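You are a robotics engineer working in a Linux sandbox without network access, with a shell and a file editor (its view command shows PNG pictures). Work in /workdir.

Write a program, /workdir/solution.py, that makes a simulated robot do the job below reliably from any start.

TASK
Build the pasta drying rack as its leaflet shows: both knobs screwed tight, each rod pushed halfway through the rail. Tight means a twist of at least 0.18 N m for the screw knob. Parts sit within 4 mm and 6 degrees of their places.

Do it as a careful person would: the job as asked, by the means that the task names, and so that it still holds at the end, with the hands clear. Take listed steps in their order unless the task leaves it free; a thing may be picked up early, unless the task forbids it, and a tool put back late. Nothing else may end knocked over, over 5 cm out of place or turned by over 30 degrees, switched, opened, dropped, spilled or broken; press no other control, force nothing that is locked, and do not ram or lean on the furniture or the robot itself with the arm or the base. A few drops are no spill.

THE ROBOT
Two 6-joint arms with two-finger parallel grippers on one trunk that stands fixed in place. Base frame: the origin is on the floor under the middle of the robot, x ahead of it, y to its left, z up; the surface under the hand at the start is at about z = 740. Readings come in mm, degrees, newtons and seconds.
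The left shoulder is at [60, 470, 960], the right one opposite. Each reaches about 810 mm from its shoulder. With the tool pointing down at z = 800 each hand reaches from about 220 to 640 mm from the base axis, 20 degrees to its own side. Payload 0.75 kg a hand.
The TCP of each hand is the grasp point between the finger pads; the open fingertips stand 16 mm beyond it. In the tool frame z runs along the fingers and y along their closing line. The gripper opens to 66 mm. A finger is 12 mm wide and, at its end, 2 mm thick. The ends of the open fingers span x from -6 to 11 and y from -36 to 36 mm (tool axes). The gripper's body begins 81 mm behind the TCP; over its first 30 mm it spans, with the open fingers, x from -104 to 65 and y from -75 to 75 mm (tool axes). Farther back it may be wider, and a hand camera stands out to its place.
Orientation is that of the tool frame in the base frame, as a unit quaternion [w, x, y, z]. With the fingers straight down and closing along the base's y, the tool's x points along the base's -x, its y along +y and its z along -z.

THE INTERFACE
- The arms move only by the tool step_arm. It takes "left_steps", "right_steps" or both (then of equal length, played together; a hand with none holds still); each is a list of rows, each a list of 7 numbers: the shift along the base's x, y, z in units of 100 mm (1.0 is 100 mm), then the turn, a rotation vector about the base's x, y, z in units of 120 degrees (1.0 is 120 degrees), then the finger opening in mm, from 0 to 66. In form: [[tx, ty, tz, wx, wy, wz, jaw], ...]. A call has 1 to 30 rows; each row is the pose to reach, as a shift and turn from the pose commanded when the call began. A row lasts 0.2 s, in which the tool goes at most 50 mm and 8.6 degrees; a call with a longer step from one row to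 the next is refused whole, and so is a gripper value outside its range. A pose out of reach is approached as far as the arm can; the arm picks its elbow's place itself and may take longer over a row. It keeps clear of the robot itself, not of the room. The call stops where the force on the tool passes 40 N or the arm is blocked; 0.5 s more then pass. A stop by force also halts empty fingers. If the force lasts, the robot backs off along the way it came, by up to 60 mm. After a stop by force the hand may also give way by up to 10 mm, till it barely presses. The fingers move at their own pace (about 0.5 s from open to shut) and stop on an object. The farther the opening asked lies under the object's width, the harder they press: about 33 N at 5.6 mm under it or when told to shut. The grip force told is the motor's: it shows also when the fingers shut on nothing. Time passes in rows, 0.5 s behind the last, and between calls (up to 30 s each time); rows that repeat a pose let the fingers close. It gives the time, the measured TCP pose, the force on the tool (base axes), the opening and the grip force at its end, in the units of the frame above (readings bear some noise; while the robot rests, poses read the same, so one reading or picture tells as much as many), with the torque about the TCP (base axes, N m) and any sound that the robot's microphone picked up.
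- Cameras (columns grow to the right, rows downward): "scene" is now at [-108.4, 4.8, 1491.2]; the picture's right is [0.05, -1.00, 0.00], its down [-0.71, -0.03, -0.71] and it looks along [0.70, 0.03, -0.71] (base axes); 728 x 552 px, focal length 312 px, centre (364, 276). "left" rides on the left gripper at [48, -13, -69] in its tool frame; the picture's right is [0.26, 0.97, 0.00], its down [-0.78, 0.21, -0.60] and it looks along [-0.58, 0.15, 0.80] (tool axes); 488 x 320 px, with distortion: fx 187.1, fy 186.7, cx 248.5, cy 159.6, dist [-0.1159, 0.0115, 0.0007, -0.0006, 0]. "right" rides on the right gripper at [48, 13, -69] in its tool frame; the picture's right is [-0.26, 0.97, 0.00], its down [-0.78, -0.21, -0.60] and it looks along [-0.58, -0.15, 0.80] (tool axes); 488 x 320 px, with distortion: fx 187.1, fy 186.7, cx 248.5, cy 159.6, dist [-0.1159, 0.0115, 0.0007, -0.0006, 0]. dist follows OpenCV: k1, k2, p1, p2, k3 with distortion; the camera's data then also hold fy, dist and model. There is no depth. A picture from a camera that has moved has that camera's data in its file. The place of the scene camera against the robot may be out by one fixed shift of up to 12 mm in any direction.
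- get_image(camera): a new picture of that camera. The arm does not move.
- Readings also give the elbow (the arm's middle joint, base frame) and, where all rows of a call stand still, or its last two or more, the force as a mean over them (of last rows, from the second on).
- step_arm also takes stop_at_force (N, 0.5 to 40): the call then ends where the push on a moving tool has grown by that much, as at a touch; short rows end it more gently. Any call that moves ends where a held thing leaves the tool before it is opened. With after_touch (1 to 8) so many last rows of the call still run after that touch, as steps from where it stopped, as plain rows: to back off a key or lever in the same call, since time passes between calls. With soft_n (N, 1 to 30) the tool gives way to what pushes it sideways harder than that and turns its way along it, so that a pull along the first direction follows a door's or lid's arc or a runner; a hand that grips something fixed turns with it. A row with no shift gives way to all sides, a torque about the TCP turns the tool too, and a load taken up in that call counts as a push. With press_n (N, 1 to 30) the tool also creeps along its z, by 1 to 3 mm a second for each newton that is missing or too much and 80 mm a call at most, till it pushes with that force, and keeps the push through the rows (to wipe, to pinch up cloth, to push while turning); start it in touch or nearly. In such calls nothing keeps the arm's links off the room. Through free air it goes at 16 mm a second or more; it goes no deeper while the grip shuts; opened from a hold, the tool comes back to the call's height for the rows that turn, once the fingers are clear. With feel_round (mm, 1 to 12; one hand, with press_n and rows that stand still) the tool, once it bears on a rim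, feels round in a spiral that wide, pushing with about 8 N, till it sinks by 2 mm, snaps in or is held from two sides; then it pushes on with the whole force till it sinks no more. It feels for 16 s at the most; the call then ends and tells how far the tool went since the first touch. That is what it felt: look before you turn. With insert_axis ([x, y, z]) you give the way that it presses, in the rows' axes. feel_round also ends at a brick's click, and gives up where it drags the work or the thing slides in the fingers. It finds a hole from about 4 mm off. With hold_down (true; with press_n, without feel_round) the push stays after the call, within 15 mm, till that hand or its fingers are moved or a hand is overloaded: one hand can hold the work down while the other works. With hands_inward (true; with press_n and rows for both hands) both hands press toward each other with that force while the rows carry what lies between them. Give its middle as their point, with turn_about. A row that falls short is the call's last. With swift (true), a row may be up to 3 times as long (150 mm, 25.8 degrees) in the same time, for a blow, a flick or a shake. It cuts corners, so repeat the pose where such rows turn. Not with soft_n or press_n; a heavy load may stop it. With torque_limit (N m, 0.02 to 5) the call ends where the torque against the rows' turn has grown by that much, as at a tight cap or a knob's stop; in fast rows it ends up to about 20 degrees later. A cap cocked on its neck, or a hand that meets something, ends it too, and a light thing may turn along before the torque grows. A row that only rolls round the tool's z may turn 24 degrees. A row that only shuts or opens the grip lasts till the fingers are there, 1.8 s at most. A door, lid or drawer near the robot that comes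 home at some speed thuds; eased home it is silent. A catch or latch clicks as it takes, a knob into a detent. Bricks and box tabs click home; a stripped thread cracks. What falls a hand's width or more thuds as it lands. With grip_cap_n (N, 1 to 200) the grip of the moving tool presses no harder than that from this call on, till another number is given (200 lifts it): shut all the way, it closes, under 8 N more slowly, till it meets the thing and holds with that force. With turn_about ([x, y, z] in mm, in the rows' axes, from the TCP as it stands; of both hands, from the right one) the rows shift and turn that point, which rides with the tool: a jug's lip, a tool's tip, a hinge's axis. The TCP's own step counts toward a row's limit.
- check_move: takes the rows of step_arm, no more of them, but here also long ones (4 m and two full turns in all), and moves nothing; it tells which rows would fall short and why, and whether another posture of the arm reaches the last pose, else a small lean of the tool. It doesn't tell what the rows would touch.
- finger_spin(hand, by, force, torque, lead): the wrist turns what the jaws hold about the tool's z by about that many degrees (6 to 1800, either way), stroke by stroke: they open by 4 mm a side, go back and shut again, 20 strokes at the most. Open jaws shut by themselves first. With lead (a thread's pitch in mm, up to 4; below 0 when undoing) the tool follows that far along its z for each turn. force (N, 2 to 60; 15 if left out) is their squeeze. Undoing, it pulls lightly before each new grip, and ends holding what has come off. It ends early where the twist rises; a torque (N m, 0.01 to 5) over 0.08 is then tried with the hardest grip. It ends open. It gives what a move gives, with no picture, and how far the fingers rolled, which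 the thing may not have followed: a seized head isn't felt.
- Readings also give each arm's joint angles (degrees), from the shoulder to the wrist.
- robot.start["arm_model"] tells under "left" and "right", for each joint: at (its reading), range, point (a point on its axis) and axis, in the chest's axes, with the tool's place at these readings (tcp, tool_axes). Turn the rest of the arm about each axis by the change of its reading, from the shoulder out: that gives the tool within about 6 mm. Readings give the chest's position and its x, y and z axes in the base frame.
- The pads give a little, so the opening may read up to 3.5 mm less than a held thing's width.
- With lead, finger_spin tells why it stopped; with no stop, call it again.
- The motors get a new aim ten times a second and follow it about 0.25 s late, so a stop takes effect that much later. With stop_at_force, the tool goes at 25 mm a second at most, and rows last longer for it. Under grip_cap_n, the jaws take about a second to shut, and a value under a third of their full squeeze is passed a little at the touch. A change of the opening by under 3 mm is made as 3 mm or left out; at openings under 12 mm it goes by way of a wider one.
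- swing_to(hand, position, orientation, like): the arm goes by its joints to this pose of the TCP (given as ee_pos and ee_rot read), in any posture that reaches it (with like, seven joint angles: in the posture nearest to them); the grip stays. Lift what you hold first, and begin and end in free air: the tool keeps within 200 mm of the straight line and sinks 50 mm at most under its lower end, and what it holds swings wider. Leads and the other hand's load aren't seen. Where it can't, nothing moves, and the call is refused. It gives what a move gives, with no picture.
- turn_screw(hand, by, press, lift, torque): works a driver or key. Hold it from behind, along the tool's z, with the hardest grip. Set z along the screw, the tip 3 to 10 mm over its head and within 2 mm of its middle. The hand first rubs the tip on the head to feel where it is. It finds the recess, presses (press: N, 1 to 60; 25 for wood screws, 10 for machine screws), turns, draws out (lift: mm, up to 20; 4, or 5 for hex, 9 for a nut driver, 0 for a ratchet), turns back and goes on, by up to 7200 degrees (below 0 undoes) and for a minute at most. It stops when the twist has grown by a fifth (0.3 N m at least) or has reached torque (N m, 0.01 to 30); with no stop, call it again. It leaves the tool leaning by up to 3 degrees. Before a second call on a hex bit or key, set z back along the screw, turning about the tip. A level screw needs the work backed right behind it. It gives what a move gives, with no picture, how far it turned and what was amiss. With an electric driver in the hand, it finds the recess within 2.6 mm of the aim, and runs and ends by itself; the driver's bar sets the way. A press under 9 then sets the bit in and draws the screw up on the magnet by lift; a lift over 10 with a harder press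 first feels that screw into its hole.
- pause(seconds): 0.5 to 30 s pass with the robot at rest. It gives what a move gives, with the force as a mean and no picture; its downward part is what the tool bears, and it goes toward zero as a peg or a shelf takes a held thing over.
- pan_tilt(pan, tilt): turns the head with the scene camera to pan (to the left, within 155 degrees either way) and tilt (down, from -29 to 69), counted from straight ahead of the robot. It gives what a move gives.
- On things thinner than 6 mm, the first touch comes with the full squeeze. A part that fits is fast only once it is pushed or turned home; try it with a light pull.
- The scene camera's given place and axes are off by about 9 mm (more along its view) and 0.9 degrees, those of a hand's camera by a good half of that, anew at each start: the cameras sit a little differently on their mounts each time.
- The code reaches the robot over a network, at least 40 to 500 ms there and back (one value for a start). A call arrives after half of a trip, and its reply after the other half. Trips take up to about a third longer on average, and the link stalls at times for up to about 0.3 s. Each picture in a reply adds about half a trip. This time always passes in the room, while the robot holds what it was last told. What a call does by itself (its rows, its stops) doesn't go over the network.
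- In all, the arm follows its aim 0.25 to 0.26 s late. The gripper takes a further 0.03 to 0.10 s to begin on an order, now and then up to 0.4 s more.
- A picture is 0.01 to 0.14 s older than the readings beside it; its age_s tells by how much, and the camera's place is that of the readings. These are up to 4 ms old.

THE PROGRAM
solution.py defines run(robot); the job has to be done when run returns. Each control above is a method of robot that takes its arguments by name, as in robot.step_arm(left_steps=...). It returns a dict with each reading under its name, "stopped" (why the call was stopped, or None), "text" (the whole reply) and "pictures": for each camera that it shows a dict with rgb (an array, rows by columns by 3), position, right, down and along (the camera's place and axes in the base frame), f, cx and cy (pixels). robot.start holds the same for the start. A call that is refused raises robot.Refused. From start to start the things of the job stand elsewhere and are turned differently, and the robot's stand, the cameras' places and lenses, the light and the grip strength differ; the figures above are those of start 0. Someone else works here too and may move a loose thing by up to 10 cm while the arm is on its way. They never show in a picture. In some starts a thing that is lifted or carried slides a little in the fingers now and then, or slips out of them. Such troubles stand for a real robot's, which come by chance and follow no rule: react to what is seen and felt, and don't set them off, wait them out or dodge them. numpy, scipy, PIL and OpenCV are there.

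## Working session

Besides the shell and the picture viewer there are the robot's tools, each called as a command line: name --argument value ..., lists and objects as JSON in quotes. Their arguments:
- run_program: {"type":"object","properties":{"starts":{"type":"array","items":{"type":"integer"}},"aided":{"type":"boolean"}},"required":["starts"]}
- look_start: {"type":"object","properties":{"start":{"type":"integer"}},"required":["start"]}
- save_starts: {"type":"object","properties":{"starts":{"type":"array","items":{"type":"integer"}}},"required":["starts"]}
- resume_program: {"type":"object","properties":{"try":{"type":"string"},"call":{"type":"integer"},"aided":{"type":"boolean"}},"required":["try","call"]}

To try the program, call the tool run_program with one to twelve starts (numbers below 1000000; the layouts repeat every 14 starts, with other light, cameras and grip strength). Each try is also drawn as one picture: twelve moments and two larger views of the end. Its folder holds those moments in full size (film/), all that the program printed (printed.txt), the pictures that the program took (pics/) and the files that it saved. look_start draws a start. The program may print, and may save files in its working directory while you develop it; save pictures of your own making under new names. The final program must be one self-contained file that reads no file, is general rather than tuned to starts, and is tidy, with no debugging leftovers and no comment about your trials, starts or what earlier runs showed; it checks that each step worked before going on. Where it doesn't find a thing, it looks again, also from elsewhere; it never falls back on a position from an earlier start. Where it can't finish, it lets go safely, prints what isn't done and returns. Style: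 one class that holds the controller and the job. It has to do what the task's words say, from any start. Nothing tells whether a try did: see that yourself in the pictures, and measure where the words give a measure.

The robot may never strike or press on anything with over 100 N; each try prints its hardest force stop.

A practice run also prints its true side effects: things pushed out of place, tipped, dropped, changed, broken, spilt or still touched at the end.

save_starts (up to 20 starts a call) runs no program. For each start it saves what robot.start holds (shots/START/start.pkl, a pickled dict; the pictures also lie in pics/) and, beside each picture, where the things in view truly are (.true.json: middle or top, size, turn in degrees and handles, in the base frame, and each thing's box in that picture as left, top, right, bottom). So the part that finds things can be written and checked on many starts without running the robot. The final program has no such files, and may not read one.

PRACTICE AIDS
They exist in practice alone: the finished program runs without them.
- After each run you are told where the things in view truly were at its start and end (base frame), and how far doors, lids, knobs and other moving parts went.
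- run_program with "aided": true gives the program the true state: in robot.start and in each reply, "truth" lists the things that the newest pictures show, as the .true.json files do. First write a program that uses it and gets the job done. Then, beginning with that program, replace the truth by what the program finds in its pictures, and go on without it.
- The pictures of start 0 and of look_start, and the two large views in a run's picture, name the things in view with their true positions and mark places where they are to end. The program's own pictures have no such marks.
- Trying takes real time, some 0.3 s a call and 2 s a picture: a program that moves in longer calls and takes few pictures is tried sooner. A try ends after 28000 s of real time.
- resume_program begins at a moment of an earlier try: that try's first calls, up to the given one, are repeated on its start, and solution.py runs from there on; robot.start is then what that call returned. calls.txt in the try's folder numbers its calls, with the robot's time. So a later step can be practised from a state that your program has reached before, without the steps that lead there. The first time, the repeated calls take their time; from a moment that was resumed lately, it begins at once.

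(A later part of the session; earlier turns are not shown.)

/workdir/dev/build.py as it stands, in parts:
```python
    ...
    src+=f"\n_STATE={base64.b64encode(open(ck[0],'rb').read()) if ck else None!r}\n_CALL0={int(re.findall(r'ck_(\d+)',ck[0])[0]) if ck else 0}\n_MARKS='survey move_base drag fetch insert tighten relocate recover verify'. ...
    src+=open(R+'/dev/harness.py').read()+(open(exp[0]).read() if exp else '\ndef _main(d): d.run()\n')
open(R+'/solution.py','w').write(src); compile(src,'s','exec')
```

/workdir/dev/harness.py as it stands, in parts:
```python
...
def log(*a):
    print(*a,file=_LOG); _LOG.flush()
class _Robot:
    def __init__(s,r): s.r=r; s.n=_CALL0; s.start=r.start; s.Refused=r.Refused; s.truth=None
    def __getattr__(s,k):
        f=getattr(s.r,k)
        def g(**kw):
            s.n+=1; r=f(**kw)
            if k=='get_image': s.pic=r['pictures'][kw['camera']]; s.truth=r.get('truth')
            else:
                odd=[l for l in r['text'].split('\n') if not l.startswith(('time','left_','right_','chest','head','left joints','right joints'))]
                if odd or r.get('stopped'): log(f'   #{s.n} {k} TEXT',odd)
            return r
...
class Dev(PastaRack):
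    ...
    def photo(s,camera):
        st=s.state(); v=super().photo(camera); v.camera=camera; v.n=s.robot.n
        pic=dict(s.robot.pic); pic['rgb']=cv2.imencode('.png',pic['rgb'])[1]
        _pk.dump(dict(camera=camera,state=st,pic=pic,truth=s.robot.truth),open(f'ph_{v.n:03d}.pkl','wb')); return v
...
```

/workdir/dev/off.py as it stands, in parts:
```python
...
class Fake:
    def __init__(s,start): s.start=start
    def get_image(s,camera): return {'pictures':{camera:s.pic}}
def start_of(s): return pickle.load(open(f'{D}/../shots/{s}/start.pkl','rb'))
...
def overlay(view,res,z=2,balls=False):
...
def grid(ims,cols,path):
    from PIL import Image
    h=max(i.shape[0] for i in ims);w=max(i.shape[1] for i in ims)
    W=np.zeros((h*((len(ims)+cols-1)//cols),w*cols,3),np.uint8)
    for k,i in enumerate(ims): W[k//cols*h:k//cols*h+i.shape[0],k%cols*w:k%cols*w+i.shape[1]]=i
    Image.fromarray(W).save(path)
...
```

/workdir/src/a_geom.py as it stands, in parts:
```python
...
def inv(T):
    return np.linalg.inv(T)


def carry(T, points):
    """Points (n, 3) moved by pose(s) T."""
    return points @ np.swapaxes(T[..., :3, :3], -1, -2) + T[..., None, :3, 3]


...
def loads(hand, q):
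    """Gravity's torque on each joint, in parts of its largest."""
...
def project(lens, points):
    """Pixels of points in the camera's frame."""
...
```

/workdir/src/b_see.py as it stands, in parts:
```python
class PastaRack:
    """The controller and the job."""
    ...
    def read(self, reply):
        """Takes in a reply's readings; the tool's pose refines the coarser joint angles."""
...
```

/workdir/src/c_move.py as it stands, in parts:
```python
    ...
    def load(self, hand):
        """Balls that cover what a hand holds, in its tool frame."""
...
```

```bash
cd /workdir && cat > dev/lg.sh <<'E'
#!/bin/bash
# lg.sh run start from_call [to_call]
f=/workdir/runs/$(printf %03d $1)_start$2/log.txt
awk -v a=${3:-0} -v b=${4:-99999} '{ if (match($0,/#[0-9]+/)) n=substr($0,RSTART+1,RLENGTH-1)+0; if (n>=a && n<=b) print }' $f | grep -v '^\(rod\|post\|rail\|knob\|base\) [0-9] \[' | grep -v '^    \|^  File' | sed 's/  */ /g; s/\[ /[/g; s/ \]/]/g; s/-0\. /0 /g; s/\. / /g; s/\.\]/]/g'
E
chmod +x dev/lg.sh; dev/lg.sh 9 3 36; dev/lg.sh 9 13 34
```

```text
 #36 look right dcam [0.1 0.1 -0.1 0 0 -0] base1:33/33 post1:55/59 post2:49/52 knob2:35/50(0.4mm,0.9d)
 #37 step_arm TEXT ['hardest press of base, trunk or arm so far: 39 N', 'stops so far: 1']
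 #37 drive right t=81.0 (1.5) at [391.3 -18.5 787.2] err [0.4 1.3 0.2] dq [0.1 0.3 -0.5 -0.1 0.2 -0.1] F [1.9, 1.4, 2.0] w 52.0 
 #38 step_arm TEXT ['hardest press of base, trunk or arm so far: 39 N', 'stops so far: 1']
 #38 drive right t=82.0 (1.0) at [395.2 -21.6 787.1] err [4.2 -1.8 0.1] dq [-0.4 0.1 -0.2 -0.1 -0.1 0.2] F [7.7, 12.8, -3.6] w 52.0 
 #39 step_arm TEXT ['hardest press of base, trunk or arm so far: 39 N', 'stops so far: 1']
 #39 drive right t=83.1 (1.1) at [390.9 -18.9 786.5] err [0 0.9 -0.5] dq [0 0 0.2 0.2 -0.4 -0.7] F [6.5, 9.9, -3.4] w 52.0 
 #40 step_arm TEXT ['hardest press of base, trunk or arm so far: 39 N', 'stops so far: 1']
 #40 drive right t=84.5 (1.4) at [389.2 -19.3 770.6] err [-1.7 0.5 -0.4] dq [0.1 0 0.1 0.2 0.1 -0.1] F [1.6, 2.4, 1.7] w 52.0 
 #41 step_arm TEXT ['hardest press of base, trunk or arm so far: 39 N', 'stops so far: 1']
 #41 drive right t=85.5 (1.0) at [392.6 -23 767.7] err [1.6 -3.2 -3.3] dq [-0.3 0.3 0 -0.2 0.1 0.2] F [-3.1, -3.5, 1.9] w 52.0 
 #42 step_arm TEXT ['hardest press of base, trunk or arm so far: 39 N', 'stops so far: 1']
 #42 drive right t=86.6 (1.1) at [391 -19.6 769.1] err [0.1 0.2 -1.9] dq [0 0.3 -0.3 0 0.1 0.1] F [6.6, 9.9, -3.1] w 52.0 
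 #43 step_arm TEXT ['hardest press of base, trunk or arm so far: 39 N', 'stops so far: 1']
 #44 step_arm TEXT ['hardest press of base, trunk or arm so far: 39 N', 'stops so far: 1']
 #44 drive right t=89.0 (1.4) at [391.8 -18.3 787.8] err [0.8 1.2 3.5] dq [0 0 -0.7 0 0.7 0.1] F [-0.5, -2.0, -4.1] w 30.1 
 #45 step_arm TEXT ['hardest press of base, trunk or arm so far: 39 N', 'stops so far: 1']
 #45 drive right t=90.7 (1.7) at [392.1 -17.5 823.7] err [0.4 0.8 0.9] dq [0 0.3 -0.8 0 0.6 -0] F [-0.2, 0.7, -4.4] w 30.1 
 #46 look right dcam [0.2 0 0.3 -0.1 0 0.1] base1:53/54 rail1:7/8! post1:34/34 post2:60/63 knob2:26/31(2.2mm,4.0d)
 #47 step_arm TEXT ['hardest press of base, trunk or arm so far: 39 N', 'stops so far: 1']
 #47 drive right t=93.5 (2.8) at [407.5 -239.2 818.9] err [0.2 -0.4 2.7] dq [-0.1 -0.8 0.7 0.1 -0.8 -0.2] F [6.6, 5.1, -3.9] w 30.1 
 #48 look right dcam [-0.4 0.2 0.6 0 -0.1 -0] post1:12/12 knob2:26/33(1.1mm,0.8d)
 #49 step_arm TEXT ['hardest press of base, trunk or arm so far: 39 N', 'stops so far: 1']
 #49 drive right t=95.4 (1.9) at [402.5 -241.2 781.2] err [-5.1 -2.7 -0.4] dq [0.1 -0.6 1.2 -0.1 -0.3 0] F [-4.2, -3.4, 1.5] w 30.1 
 #50 step_arm TEXT ['hardest press of base, trunk or arm so far: 39 N', 'stops so far: 1']
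 #50 drive right t=97.0 (1.6) at [403.6 -240.2 770.5] err [-4 -1.8 0.4] dq [0.1 -0.4 0.7 0.1 0.2 -0.2] F [-9.6, -5.1, 11.4] w 30.1 
 #51 step_arm TEXT ['hardest press of base, trunk or arm so far: 39 N', 'stops so far: 1']
 #52 step_arm TEXT ['hardest press of base, trunk or arm so far: 39 N', 'stops so far: 1']
 #52 drive right t=99.5 (1.5) at [407.2 -236.9 787.4] err [2.1 1.7 0.1] dq [0 -0.3 0.5 -0.1 -1.5 0.2] F [1.7, 0.9, -4.8] w 52.0 
 #53 step_arm TEXT ['hardest press of base, trunk or arm so far: 39 N', 'stops so far: 1']
 #53 drive right t=101.3 (1.8) at [404.3 -232.7 825.5] err [-2.2 1.8 -1.9] dq [-0.1 -0.1 0.6 1.2 -0.8 -0.5] F [-0.3, -0.8, -4.4] w 52.0 
 #54 look right dcam [-0.1 0.2 -0.1 0 0 -0] knob2:37/50
== CHECKPOINT drag call 54 t=101.3
 #55 step_arm TEXT ['hardest press of base, trunk or arm so far: 39 N', 'stops so far: 1']
 #55 drive left t=105.4 (4.1) at [436.2 125.6 864.2] err [-5.2 1.2 3.5] dq [0.3 -0.7 0.5 -0.3 0.9 0.4] F [-5.2, 3.0, 0.5] w 66.0 
 #56 look left dcam [-1.5 0.4 -0.6 -0.2 0.3 0.2] rail1:12/42! post1:5/46! base1:130/210(1.9mm,0.9d)
 #57 step_arm TEXT ['hardest press of base, trunk or arm so far: 39 N', 'stops so far: 1']
 #57 drive left t=107.1 (1.7) at [443 115.6 814.8] err [0.5 1.6 1.3] dq [-0.1 0.2 -0.8 -0.3 1.3 0.1] F [-6.5, 5.7, 2.5] w 55.9 
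 #58 look left dcam [0 0 0 0 0 0] rail1:7/12! base1:12/182!
 #59 step_arm TEXT ['hardest press of base, trunk or arm so far: 39 N', 'stops so far: 1']
 #59 drive left t=108.6 (1.5) at [441.3 112.5 798.2] err [-1 1.4 0.5] dq [-0.1 0 -0.1 0.1 0.7 0.2] F [-1.7, 2.1, 1.4] w 55.9 
 #60 step_arm TEXT ['hardest press of base, trunk or arm so far: 39 N', 'stops so far: 1']
 #60 drive left t=109.6 (1.0) at [443.1 111.6 797.4] err [0.8 0.4 -0.3] dq [-0.1 0 0.1 0.1 -0.2 0.2] F [1.9, -1.8, 1.5] w 55.9 
 #61 step_arm TEXT ['hardest press of base, trunk or arm so far: 39 N', 'stops so far: 1']
 #61 drive left t=111.1 (1.5) at [441.4 107.1 783.6] err [-0.8 -1.3 1.7] dq [0.1 0 -0.3 0.3 0.6 -0.3] F [-6.8, 5.2, 1.7] w 55.9 
 #62 step_arm TEXT ['hardest press of base, trunk or arm so far: 39 N', 'stops so far: 1']
 #63 step_arm TEXT ['hardest press of base, trunk or arm so far: 39 N', 'stops so far: 1']
 #64 step_arm TEXT ['hardest press of base, trunk or arm so far: 39 N', 'stops so far: 1']
 #64 drive left t=114.8 (1.5) at [435.9 107.9 805.8] err [-6.3 -1 2.7] dq [0.5 -0.2 -0.3 -0.2 1.8 -0.1] F [6.2, -5.5, -4.2] w 55.9 
 #65 step_arm TEXT ['hardest press of base, trunk or arm so far: 39 N', 'stops so far: 1']
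 #65 drive left t=116.2 (1.4) at [434 112.8 831.1] err [-2.7 0.8 0.6] dq [0.1 0 -0.2 -0.2 1 -0.2] F [1.5, -0.8, -3.7] w 55.9 
Traceback (most recent call last):
<run_path>.Setback: the hand missed the base 1

== CHECKPOINT end call 65 t=116.2
 #34 drive left t=86.1 (5.4) at [435.9 41.3 850.3] err [-1.7 -0.5 -0.7] dq [0.1 0 0.1 0.2 0.1 0.1] F [-9.6, 11.2, -0.8] w 66.0 
 #35 look left dcam [0 0.5 -0.2 0.1 0.1 -0] base1:80/110 rail1:29/44 post2:2/69! knob1:32/49(1.1mm,7.6d)
 #36 drive left t=88.3 (2.2) at [440.4 43.4 801.6] err [1.7 1.7 -1.4] dq [-0.2 0.3 -0.2 -0.3 0.2 -0] F [2.8, -4.6, 2.7] w 52.0 
 #37 look left dcam [0.2 0.4 -0.1 0.1 0 -0] base1:62/94 rail1:32/39 post2:3/41! knob1:29/50(0.1mm,3.6d)
 #38 drive left t=90.0 (1.7) at [439.9 41 788.6] err [1.2 -0.7 1.6] dq [0 -0.2 0 -0.3 -0.3 -0.1] F [3.1, -3.2, 2.9] w 52.0 
 #39 drive left t=91.6 (1.6) at [438.1 41 770.8] err [-0.7 -0.7 -0.2] dq [0.1 -0.1 0.2 0 -0.3 0] F [-1.0, 0.1, 2.1] w 52.0 
 #41 drive left t=94.8 (1.5) at [436.9 41.4 784.3] err [-0.6 0.3 -0.6] dq [0 0.2 -0.3 0 0.4 0] F [-1.7, 1.6, -4.5] w 30.4 
 #42 drive left t=96.6 (1.8) at [436.7 41.4 818.2] err [-0.2 0 -1.1] dq [0 0 0.2 0 -0.2 -0] F [-2.2, 1.7, -4.5] w 30.4 
 #43 look left dcam [-0.1 0.1 -0.1 -0.1 0 -0] base1:31/31 post2:3/28! knob1:16/33(1.6mm,4.4d)
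 #44 drive left t=101.8 (5.2) at [267.3 126.4 817] err [0.6 0.6 1.1] dq [-0.1 -0.3 0.3 0 -0.3 0.2] F [5.7, -7.1, -2.7] w 30.4 
 #45 look left dcam [0 0 0 0 0 -0] knob1:14/35!
Traceback (most recent call last):
<run_path>.Setback: the knob 1 has slipped

== CHECKPOINT end call 45 t=101.8
```

```bash
cd /workdir && python3 - <<'E'
p='dev/harness.py'; s=open(p).read()
s=s.replace("if odd or r.get('stopped'): log(f'   #{s.n} {k} TEXT',odd)","new=[l for l in odd if l not in s.said or 'so far' not in l]; s.said|=set(odd)\n                if new: log(f'   #{s.n} {k} TEXT',new)")
s=s.replace("s.truth=None\n","s.truth=None; s.said=set()\n",1)
open(p,'w').write(s)
E
cat >> dev/off.py <<'E'
def rd(run,s): return f'{D}/../runs/{run:03d}_start{s}'
def load_photo(run,s,n):
    """controller state just before the photo, and the view"""
    p=pickle.load(open(f'{rd(run,s)}/ph_{n:03d}.pkl','rb')); c=PastaRack.__new__(PastaRack); c.__dict__.update(pickle.loads(p['state']))
    c.robot=Fake(None); pic=dict(p['pic']); pic['rgb']=cv2.imdecode(pic['rgb'],1); c.robot.pic=pic
    v=c.photo(p['camera']); v.camera=p['camera']; v.truth=p['truth']; v.rgb=pic['rgb']; return c,v
def photos(run,s): return sorted(int(f[-7:-4]) for f in glob.glob(rd(run,s)+'/ph_*.pkl'))
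E
cat > dev/v.py <<'E'
# v.py cols zoom run:start:n[,n..] ...   -> m.png (logged fits)
import sys
from off import *
ims=[]
for a in sys.argv[3:]:
    r,s,ns=a.split(':')
    for n in ns.split(','):
        c,v=load_photo(int(r),int(s),int(n)); f=f'{rd(int(r),int(s))}/fit_{int(n):03d}.pkl'
        res=pickle.load(open(f,'rb'))[2] if os.path.exists(f) else {}
        im=overlay(v,res,int(sys.argv[2])); cv2.putText(im,f'{s}:{n}',(5,20),0,.6,(255,0,0),2); ims.append(im)
grid(ims,int(sys.argv[1]),D+'/m.png')
E
dev/lg.sh 9 3 26 36; cd dev; python3 v.py 2 2 9:3:56,58 9:13:35,45
```

```text
 #26 step_arm TEXT ['hardest press of base, trunk or arm so far: 39 N', 'stops so far: 1']
 #26 drive right t=58.3 (4.1) at [376.6 26.2 910.9] err [2 1.3 0.3] dq [-0.3 0.6 -1.4 0.9 0.8 -0.3] F [-3.8, -9.3, 0.2] w 66.0 
 #27 look right dcam [3.6 -3.2 -1.8 0.2 -0.4 0] base1:172/211 rail1:76/116 post1:61/61 post2:0/11! knob1:48/62(0.5mm,0.7d) knob2:28/31(0.7mm,1.4d)
 #28 step_arm TEXT ['hardest press of base, trunk or arm so far: 39 N', 'stops so far: 1']
 #28 drive right t=63.9 (5.6) at [543.8 15.9 987.8] err [3.4 0 3.6] dq [0 0.1 -0.3 -0.9 -0.7 0.4] F [2.0, 2.3, 3.1] w 66.0 
 #29 look right dcam [1 1.3 1.4 0.2 0.3 0.1] base1:163/199 post1:18/19 rod1:87/96(1.0mm,0.3d) rod2:58/67(1.0mm,0.2d) rod3:56/64 rod4:56/64 rod5:80/96 rod6:9/61! rod7:29/62(0.9mm,0.0d)
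 #30 step_arm TEXT ['hardest press of base, trunk or arm so far: 39 N', 'stops so far: 1']
 #30 drive right t=68.5 (4.6) at [536.8 -32.6 887.9] err [1.2 1.3 -1] dq [0 0.8 -1.6 -0.5 1.2 1.1] F [11.5, 9.0, -1.3] w 66.0 
 #31 look right dcam [0 -0.8 0.1 -0.5 -0.1 0] base1:126/175 post2:43/43(0.5mm,5.2d) rod1:16/73! rod2:12/34! rod3:5/28! rod4:9/21! rod5:57/89 rod6:10/10 rod7:9/16!
 #32 step_arm TEXT ['hardest press of base, trunk or arm so far: 39 N', 'stops so far: 1']
 #32 drive right t=72.5 (4.0) at [353.7 -421.7 1177.1] err [-1.7 -0.2 -4.5] dq [0.3 0 0.7 -0.4 0.2 0.2] F [5.4, 1.2, 4.3] w 66.0 
== CHECKPOINT move_base call 32 t=72.5
== CHECKPOINT relocate knob 2 call 32 t=72.5
== CHECKPOINT fetch call 32 t=72.5
 #33 step_arm TEXT ['hardest press of base, trunk or arm so far: 39 N', 'stops so far: 1']
 #33 drive right t=77.7 (5.2) at [394.8 -19.3 852.9] err [4.1 0.8 1.9] dq [-0.4 0.3 -0.9 0.3 0.1 -1.2] F [-7.3, -10.8, 0.4] w 66.0 
 #34 look right dcam [0.4 0 0.2 0.1 0 0] base1:67/69 rail1:25/42 post1:81/84 post2:73/77(0.2mm,1.0d) knob2:41/48
 #35 step_arm TEXT ['hardest press of base, trunk or arm so far: 39 N', 'stops so far: 1']
 #35 drive right t=79.5 (1.8) at [393.1 -17 805.9] err [1.9 3 2.9] dq [-0.1 0 -0.7 0.3 -0.1 -0.5] F [1.1, 2.3, 3.1] w 52.0 
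 #36 look right dcam [0.1 0.1 -0.1 0 0 -0] base1:33/33 post1:55/59 post2:49/52 knob2:35/50(0.4mm,0.9d)
```

View /workdir/dev/m.png

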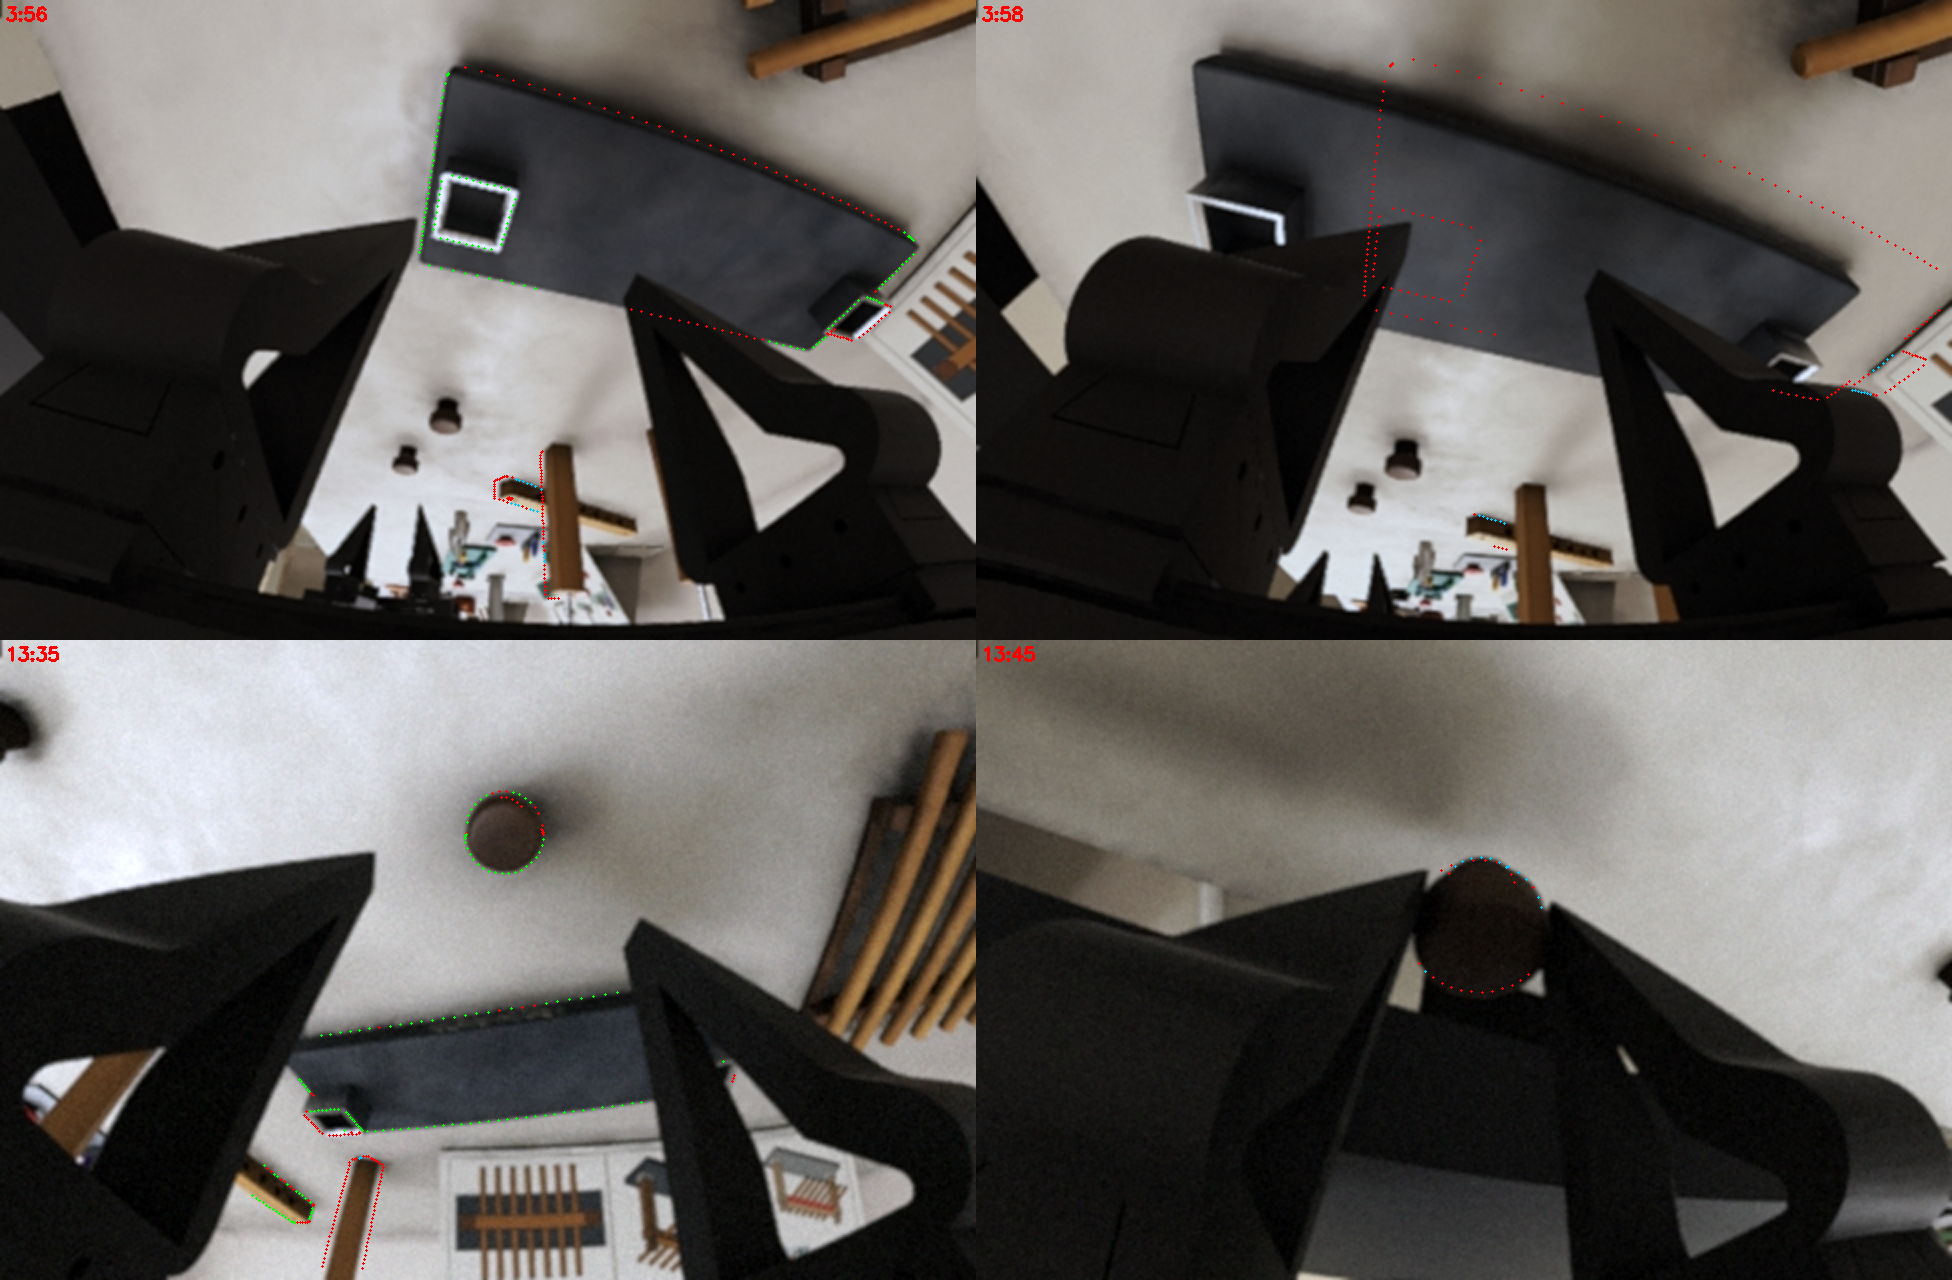

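```bash
cd /workdir && dev/lg.sh 9 3 0 25 | cut -c1-330; echo; dev/lg.sh 9 13 0 33 | grep -v drive | cut -c1-330
```

```text
== CHECKPOINT survey call 5 t=7.6
 search base 1/1 in 1.0s [567.9 97.4 740 -3.5]
 #6 look scene dcam [-0.6 -3.6 0.5 -0.2 0 -0.1] base1:197/220(0.8mm,0.0d)
 #7 look left dcam [-8.3 -4.1 -14.8 2.1 0.2 -3.3] base1:73/142(1.1mm,0.3d)
 #8 drive left t=12.4 (4.8) at [390.4 249.9 1145.9] err [0.3 -0.2 1.2] dq [-0.1 0 -0.1 0.1 -0.1 -0.2] F [-4.6, 3.2, -2.8] w 66.0 
 #9 look left dcam [0 0 0 0 0 0] base1:83/220!
 #10 step_arm TEXT ['the left upper arm leant on something, up to 40 N', 'hardest press of base, trunk or arm so far: 39 N', 'stops so far: 1', 'stopped in row 9 (left hand): the arm was blocked (upper arm on something outside); the commanded pose is now the measured one']
 #10 drive left t=15.1 (2.7) at [281.7 272.9 1087.6] err [29.4 -16 16.8] dq [-8.1 9.3 -11 9.3 4.7 6.8] F [-1.9, 2.5, -4.8] w 66.0 STOPPED
 #11 step_arm TEXT ['the left upper arm leant on something, up to 9 N', 'hardest press of base, trunk or arm so far: 39 N', 'stops so far: 1']
 #11 drive left t=17.0 (1.9) at [348.4 408.4 1184.3] err [0.4 -0.7 6.6] dq [-0.7 0.3 -1.5 1.2 0.9 -0.3] F [-4.6, 0.7, -6.7] w 66.0 
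 #12 look right dcam [-2.2 3.5 -6.5 -1.7 3.1 -3.4] base1:127/141
 #13 step_arm TEXT ['hardest press of base, trunk or arm so far: 39 N', 'stops so far: 1']
 #13 drive right t=20.7 (3.7) at [422.3 -234.7 1103.4] err [2.9 1.1 -3.7] dq [-0.1 0.7 0 0.5 -0.4 -0.6] F [-6.6, -2.3, -4.0] w 66.0 
 #14 look right dcam [0.9 11.9 2.2 0.2 0.4 0.9] base1:173/208(1.4mm,0.0d)
 #15 step_arm TEXT ['hardest press of base, trunk or arm so far: 39 N', 'stops so far: 1']
 #15 drive right t=23.9 (3.2) at [490.5 -116.6 1097] err [0.1 1.1 1.1] dq [0.1 -0.6 1.1 0.2 -1.6 0.4] F [-3.9, -4.0, -1.2] w 66.0 
 #16 look right dcam [3.8 4.6 4 -0.3 -0.9 -0.5] base1:186/226(0.8mm,0.2d)
 #17 step_arm TEXT ['hardest press of base, trunk or arm so far: 39 N', 'stops so far: 1']
 #17 drive right t=29.4 (5.5) at [362 -422.2 1175.1] err [2.9 -0.8 -4.5] dq [-0.1 0.9 -0.1 -0.3 0.2 0] F [6.3, 2.5, 4.2] w 66.0 
 search rail 1/1 in 2.5s [665.8 -381.1 752 150.2]
 search post 2/2 in 2.5s [578.1 -194.7 740 -98] [680.3 -127.3 740 145.5]
 search rod 7/7 in 4.2s [617.6 282.6 758 -144.7] [600.5 307.7 758 35.3] [582.6 331.8 758 35.5] [564.8 355.4 758 -144.8] [636 259.5 758 34.8] [535.2 401 758 -146.9] [551.2 379.2 758 -146.5]
 search knob 2/2 in 2.6s [442.9 -126.2 740 -107.7] [391.1 -20.7 740 165.2]
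 #18 look scene dcam [3.1 0.7 0.4 0 -0.2 0.3] base1:198/220 rail1:118/124 post1:101/106(1.3mm,0.7d) post2:100/106(3.4mm,4.7d) rod1:86/96(2.4mm,0.3d) rod2:88/96(1.7mm,0.9d) rod3:87/96(1.4mm,0.2d) rod4:92/96(1.8mm,0.7d) rod5:90/96(3.9mm,1.0d) rod6:94/96(5.8mm,2.6d) rod7:95/96(2.7mm,2.3d) knob1:51/58(0.9mm,0.0d) knob2:44/58(1.3mm,0
 #19 step_arm TEXT ['hardest press of base, trunk or arm so far: 39 N', 'stops so far: 1']
 #19 drive left t=43.6 (14.2) at [560.7 198.9 998.7] err [0.2 -0.9 5.9] dq [0 1.9 -4.6 0.2 3.6 0.6] F [-14.2, 6.9, -4.2] w 66.0 
 #20 look left dcam [6 9.4 2.5 0.5 2 1.4] base1:181/220 rail1:45/79(0.9mm,0.1d) post1:80/106(0.7mm,1.9d) post2:91/106(1.1mm,0.3d) rod5:37/49(1.0mm,0.6d) knob1:0/29!(0.7mm,0.0d)
 #21 step_arm TEXT ['hardest press of base, trunk or arm so far: 39 N', 'stops so far: 1']
 #21 drive left t=46.9 (3.3) at [498.3 134.4 1005.8] err [-1.6 -0.2 7.1] dq [-0.1 -0.8 0.2 0.7 0.1 0.2] F [-5.3, 4.5, -1.8] w 66.0 
 #22 look left dcam [1.6 -8.4 -6.4 0 0.9 0.1] base1:72/207! rod1:38/89! rod2:70/96 rod3:76/96 rod4:76/96 rod5:0/96! rod6:73/96 rod7:71/96 knob1:0/61! knob2:0/55!
 #23 step_arm TEXT ['hardest press of base, trunk or arm so far: 39 N', 'stops so far: 1']
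 #23 drive left t=50.4 (3.5) at [434.4 100.4 929.1] err [1 -5 5.7] dq [-0.2 -0.1 -1.4 1.6 0.1 -2.7] F [5.9, -8.9, -2.6] w 66.0 
 #24 look left dcam [-10.3 1.3 -6.9 -0.2 -1.7 1.3] base1:36/220! rail1:19/88!(0.9mm,0.1d) post1:82/106 post2:55/106(0.7mm,4.7d) rod1:0/19! rod5:0/88!
 #25 step_arm TEXT ['hardest press of base, trunk or arm so far: 39 N', 'stops so far: 1']
 #25 drive left t=54.2 (3.8) at [358.1 391.6 1184] err [4 -0.2 2.6] dq [-0.5 0.9 -1.3 0.6 0.4 -0.6] F [5.5, -2.1, 4.1] w 66.0 

== CHECKPOINT survey call 5 t=7.9
 search base 1/1 in 1.0s [620 7.4 740 91.7]
 #6 look scene dcam [2.7 1.2 30.8 0.1 -0.4 0.6] base1:187/230(3.0mm,0.8d)
 #7 look left dcam [-13 2.2 17.3 -0.9 1.8 -2.4] base1:188/218(2.5mm,0.4d)
 #9 look left dcam [-4 10.6 0.4 -0.5 0.2 0.1] base1:163/200(1.9mm,0.2d)
 #11 look left dcam [5.3 -4 -0.3 -0.2 0.2 0.1] base1:194/220(1.4mm,0.1d)
 #13 look right dcam [1.8 10.5 15.9 -3.4 0.3 1] base1:194/218(1.6mm,0.3d)
 #15 look right dcam [-1.2 0.8 4.7 -0.1 -0.2 -0.2] base1:189/219
 #17 look right dcam [2.4 2.4 0.9 -0.3 -0.6 0.3] base1:188/209
 search rail 1/1 in 4.0s [738.7 -319.7 752 -1.8]
 search post 2/2 in 2.7s [525.1 -250.7 740 -51.4] [755.6 -170.8 740 -66.6]
 search rod 7/7 in 4.6s [531.8 240.5 758 178] [531.8 305.1 758 177.5] [531.3 274.3 758 178] [533.6 333.8 758 178.7] [533.8 364.4 758 177.7] [534.9 394.5 758 177.5] [535 424.2 758 -2.9]
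 search knob 1/2 in 2.5s [439.4 40.8 740 -116.9]
 #19 look scene dcam [9.8 3.7 -0.4 0.2 -0.5 0] base1:187/230 rail1:93/106(5.4mm,0.1d) post1:80/106(1.6mm,0.9d) post2:98/106(7.9mm,3.8d) rod1:94/96(3.7mm,0.8d) rod2:94/96(1.1mm,1.3d) rod3:95/96(0.4mm,1.1d) rod4:96/96(0.9mm,0.4d) rod5:90/96(0.6mm,1.0d) rod6:96/96(0.8mm,1.2d) rod7:92/96(1.9mm,1.5d) knob1:50/62(2.2mm,0.0d)
 #21 look left dcam [1.7 2.1 0 -0.3 -0.1 -0.3] base1:161/220 rail1:23/70! post1:41/51 post2:4/25! rod1:31/57 rod2:17/28 rod3:34/55(0.9mm,0.4d) rod4:6/10!
 #23 look left dcam [0.5 -2.5 0 -0.3 0 -0.1] base1:129/149 rail1:15/87! post1:86/108 post2:37/94! knob1:16/66!
 #25 look left dcam [0.8 -1.6 -1.2 -0.2 0 -0.1] base1:198/219 rail1:70/108 post1:75/107(0.7mm,0.1d) post2:65/87(3.5mm,0.4d)
 #28 look right dcam [-0.6 1.7 0.3 0.2 0.3 0.2] base1:195/219 rail1:0/12! post2:43/103! rod1:27/48 rod2:5/28! rod3:8/29! rod4:5/28! rod5:5/29! rod6:4/28! rod7:28/29
 #30 look right dcam [-0.5 -0.1 -0.2 0 -0.2 -0] base1:186/206 rail1:45/49(1.1mm,0.1d) post1:40/58 post2:85/106(2.1mm,1.5d) rod1:37/45 rod2:9/25! rod3:16/43! rod4:8/23! rod5:8/22! rod6:5/20! rod7:18/19
 #32 look right dcam [-0.8 1.2 0.4 -0.2 -0.2 -0.2] base1:175/214 rail1:58/76 post1:20/21 post2:96/106 rod1:21/38 rod2:6/14! rod3:8/18! rod4:5/12! rod5:5/10!
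== CHECKPOINT move_base call 33 t=80.7
== CHECKPOINT relocate knob 1 call 33 t=80.7
== CHECKPOINT fetch call 33 t=80.7
```

```bash
cd /workdir/dev; python3 v.py 2 2 9:3:7,9 9:13:7,23; python3 - <<'E'
from off import *
m=pickle.load(open('../runs/009_start3/moves.pkl','rb'))
for x in m[:2]: print(x[0],x[1],x[2],x[3])
c,v=load_photo(9,13,6); res=pickle.load(open('../runs/009_start13/fit_006.pkl','rb'))[2]
im=overlay(v,res,5)[800:1500,1200:2400]; grid([im],1,'m2.png')
E
```

```text
left [ 10.01 -18.66  90.03   0.03  90.28   0.11] [23.89 -5.25 84.84 16.96 78.47 85.74] [23.83 -5.29 84.73 17.11 78.4  85.51]
left [23.83 -5.29 84.73 17.11 78.4  85.51] [ 53.47 -37.37 126.9  -18.52  60.03  60.6 ] [ 45.4  -28.09 115.93  -9.19  64.71  67.4 ]
```

View /workdir/dev/m.png

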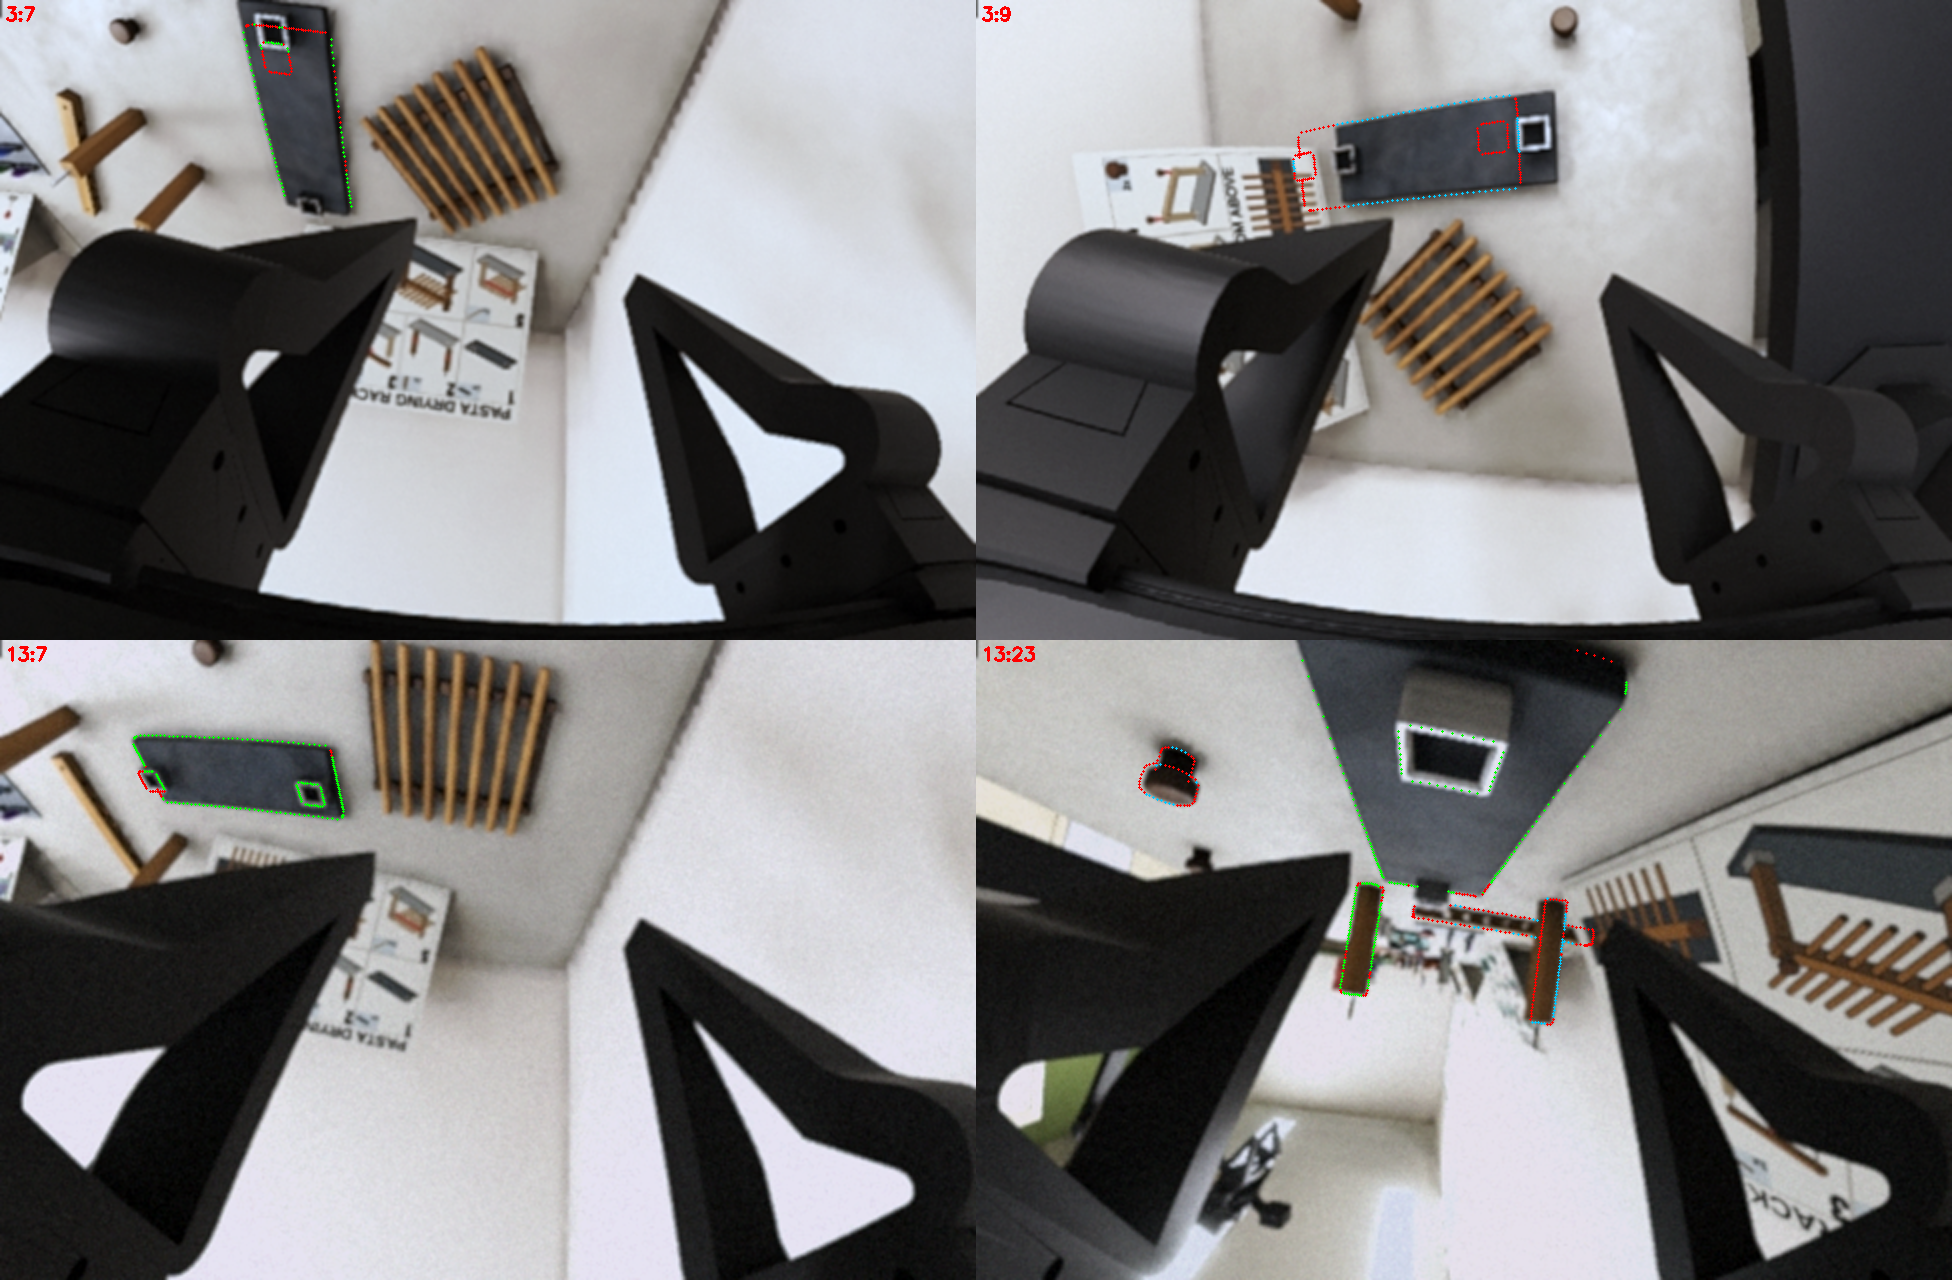

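View /workdir/dev/m2.png

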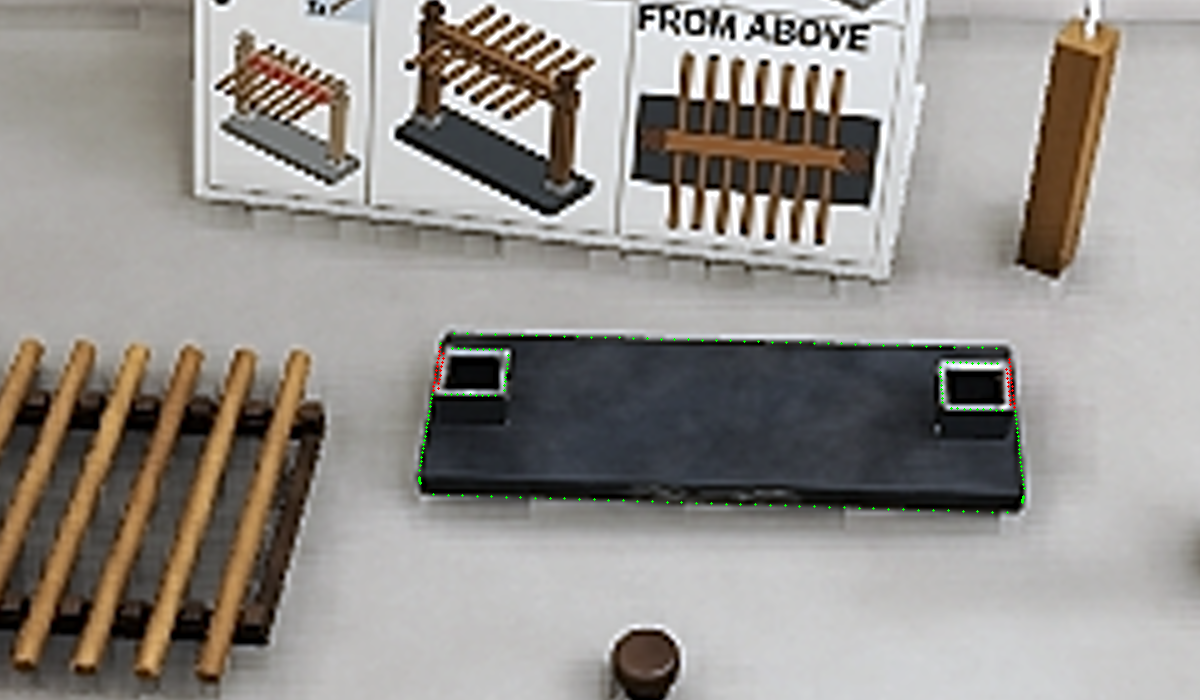

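```bash
cd /workdir/dev; cat > t19.py <<'E'
from off import *
ims=[]
for s in range(14):
    st=start_of(s); c=PastaRack(Fake(st)); c.robot.pic=st['pictures']['scene']; v=c.photo('scene')
    xs=np.arange(1100,100,-2.5); ys=np.arange(900,-300,-2.5)
    P=np.stack(np.broadcast_arrays(xs[:,None],ys[None],740.),-1)
    uv=project(v.lens,carry(inv(v.T),P.reshape(-1,3))).reshape(len(xs),len(ys),2).astype(np.float32)
    im=cv2.remap(c.robot.pic['rgb'],uv,None,cv2.INTER_LINEAR); g=im.astype(float); im=np.clip((g-np.median(g))*2+150,0,255).astype(np.uint8)
    for y in (500,600,700,800):
        for x in range(0,400,8): im[x:x+2,int((900-y)/2.5)]=(255,0,0)
    for x in (800,900,1000): im[int((1100-x)/2.5),::6]=(0,0,255)
    cv2.putText(im,str(s),(5,20),0,.7,(0,0,255),2); ims.append(im)
grid(ims,4,'m.png')
E
python3 t19.py
```

```text
(no output)
```

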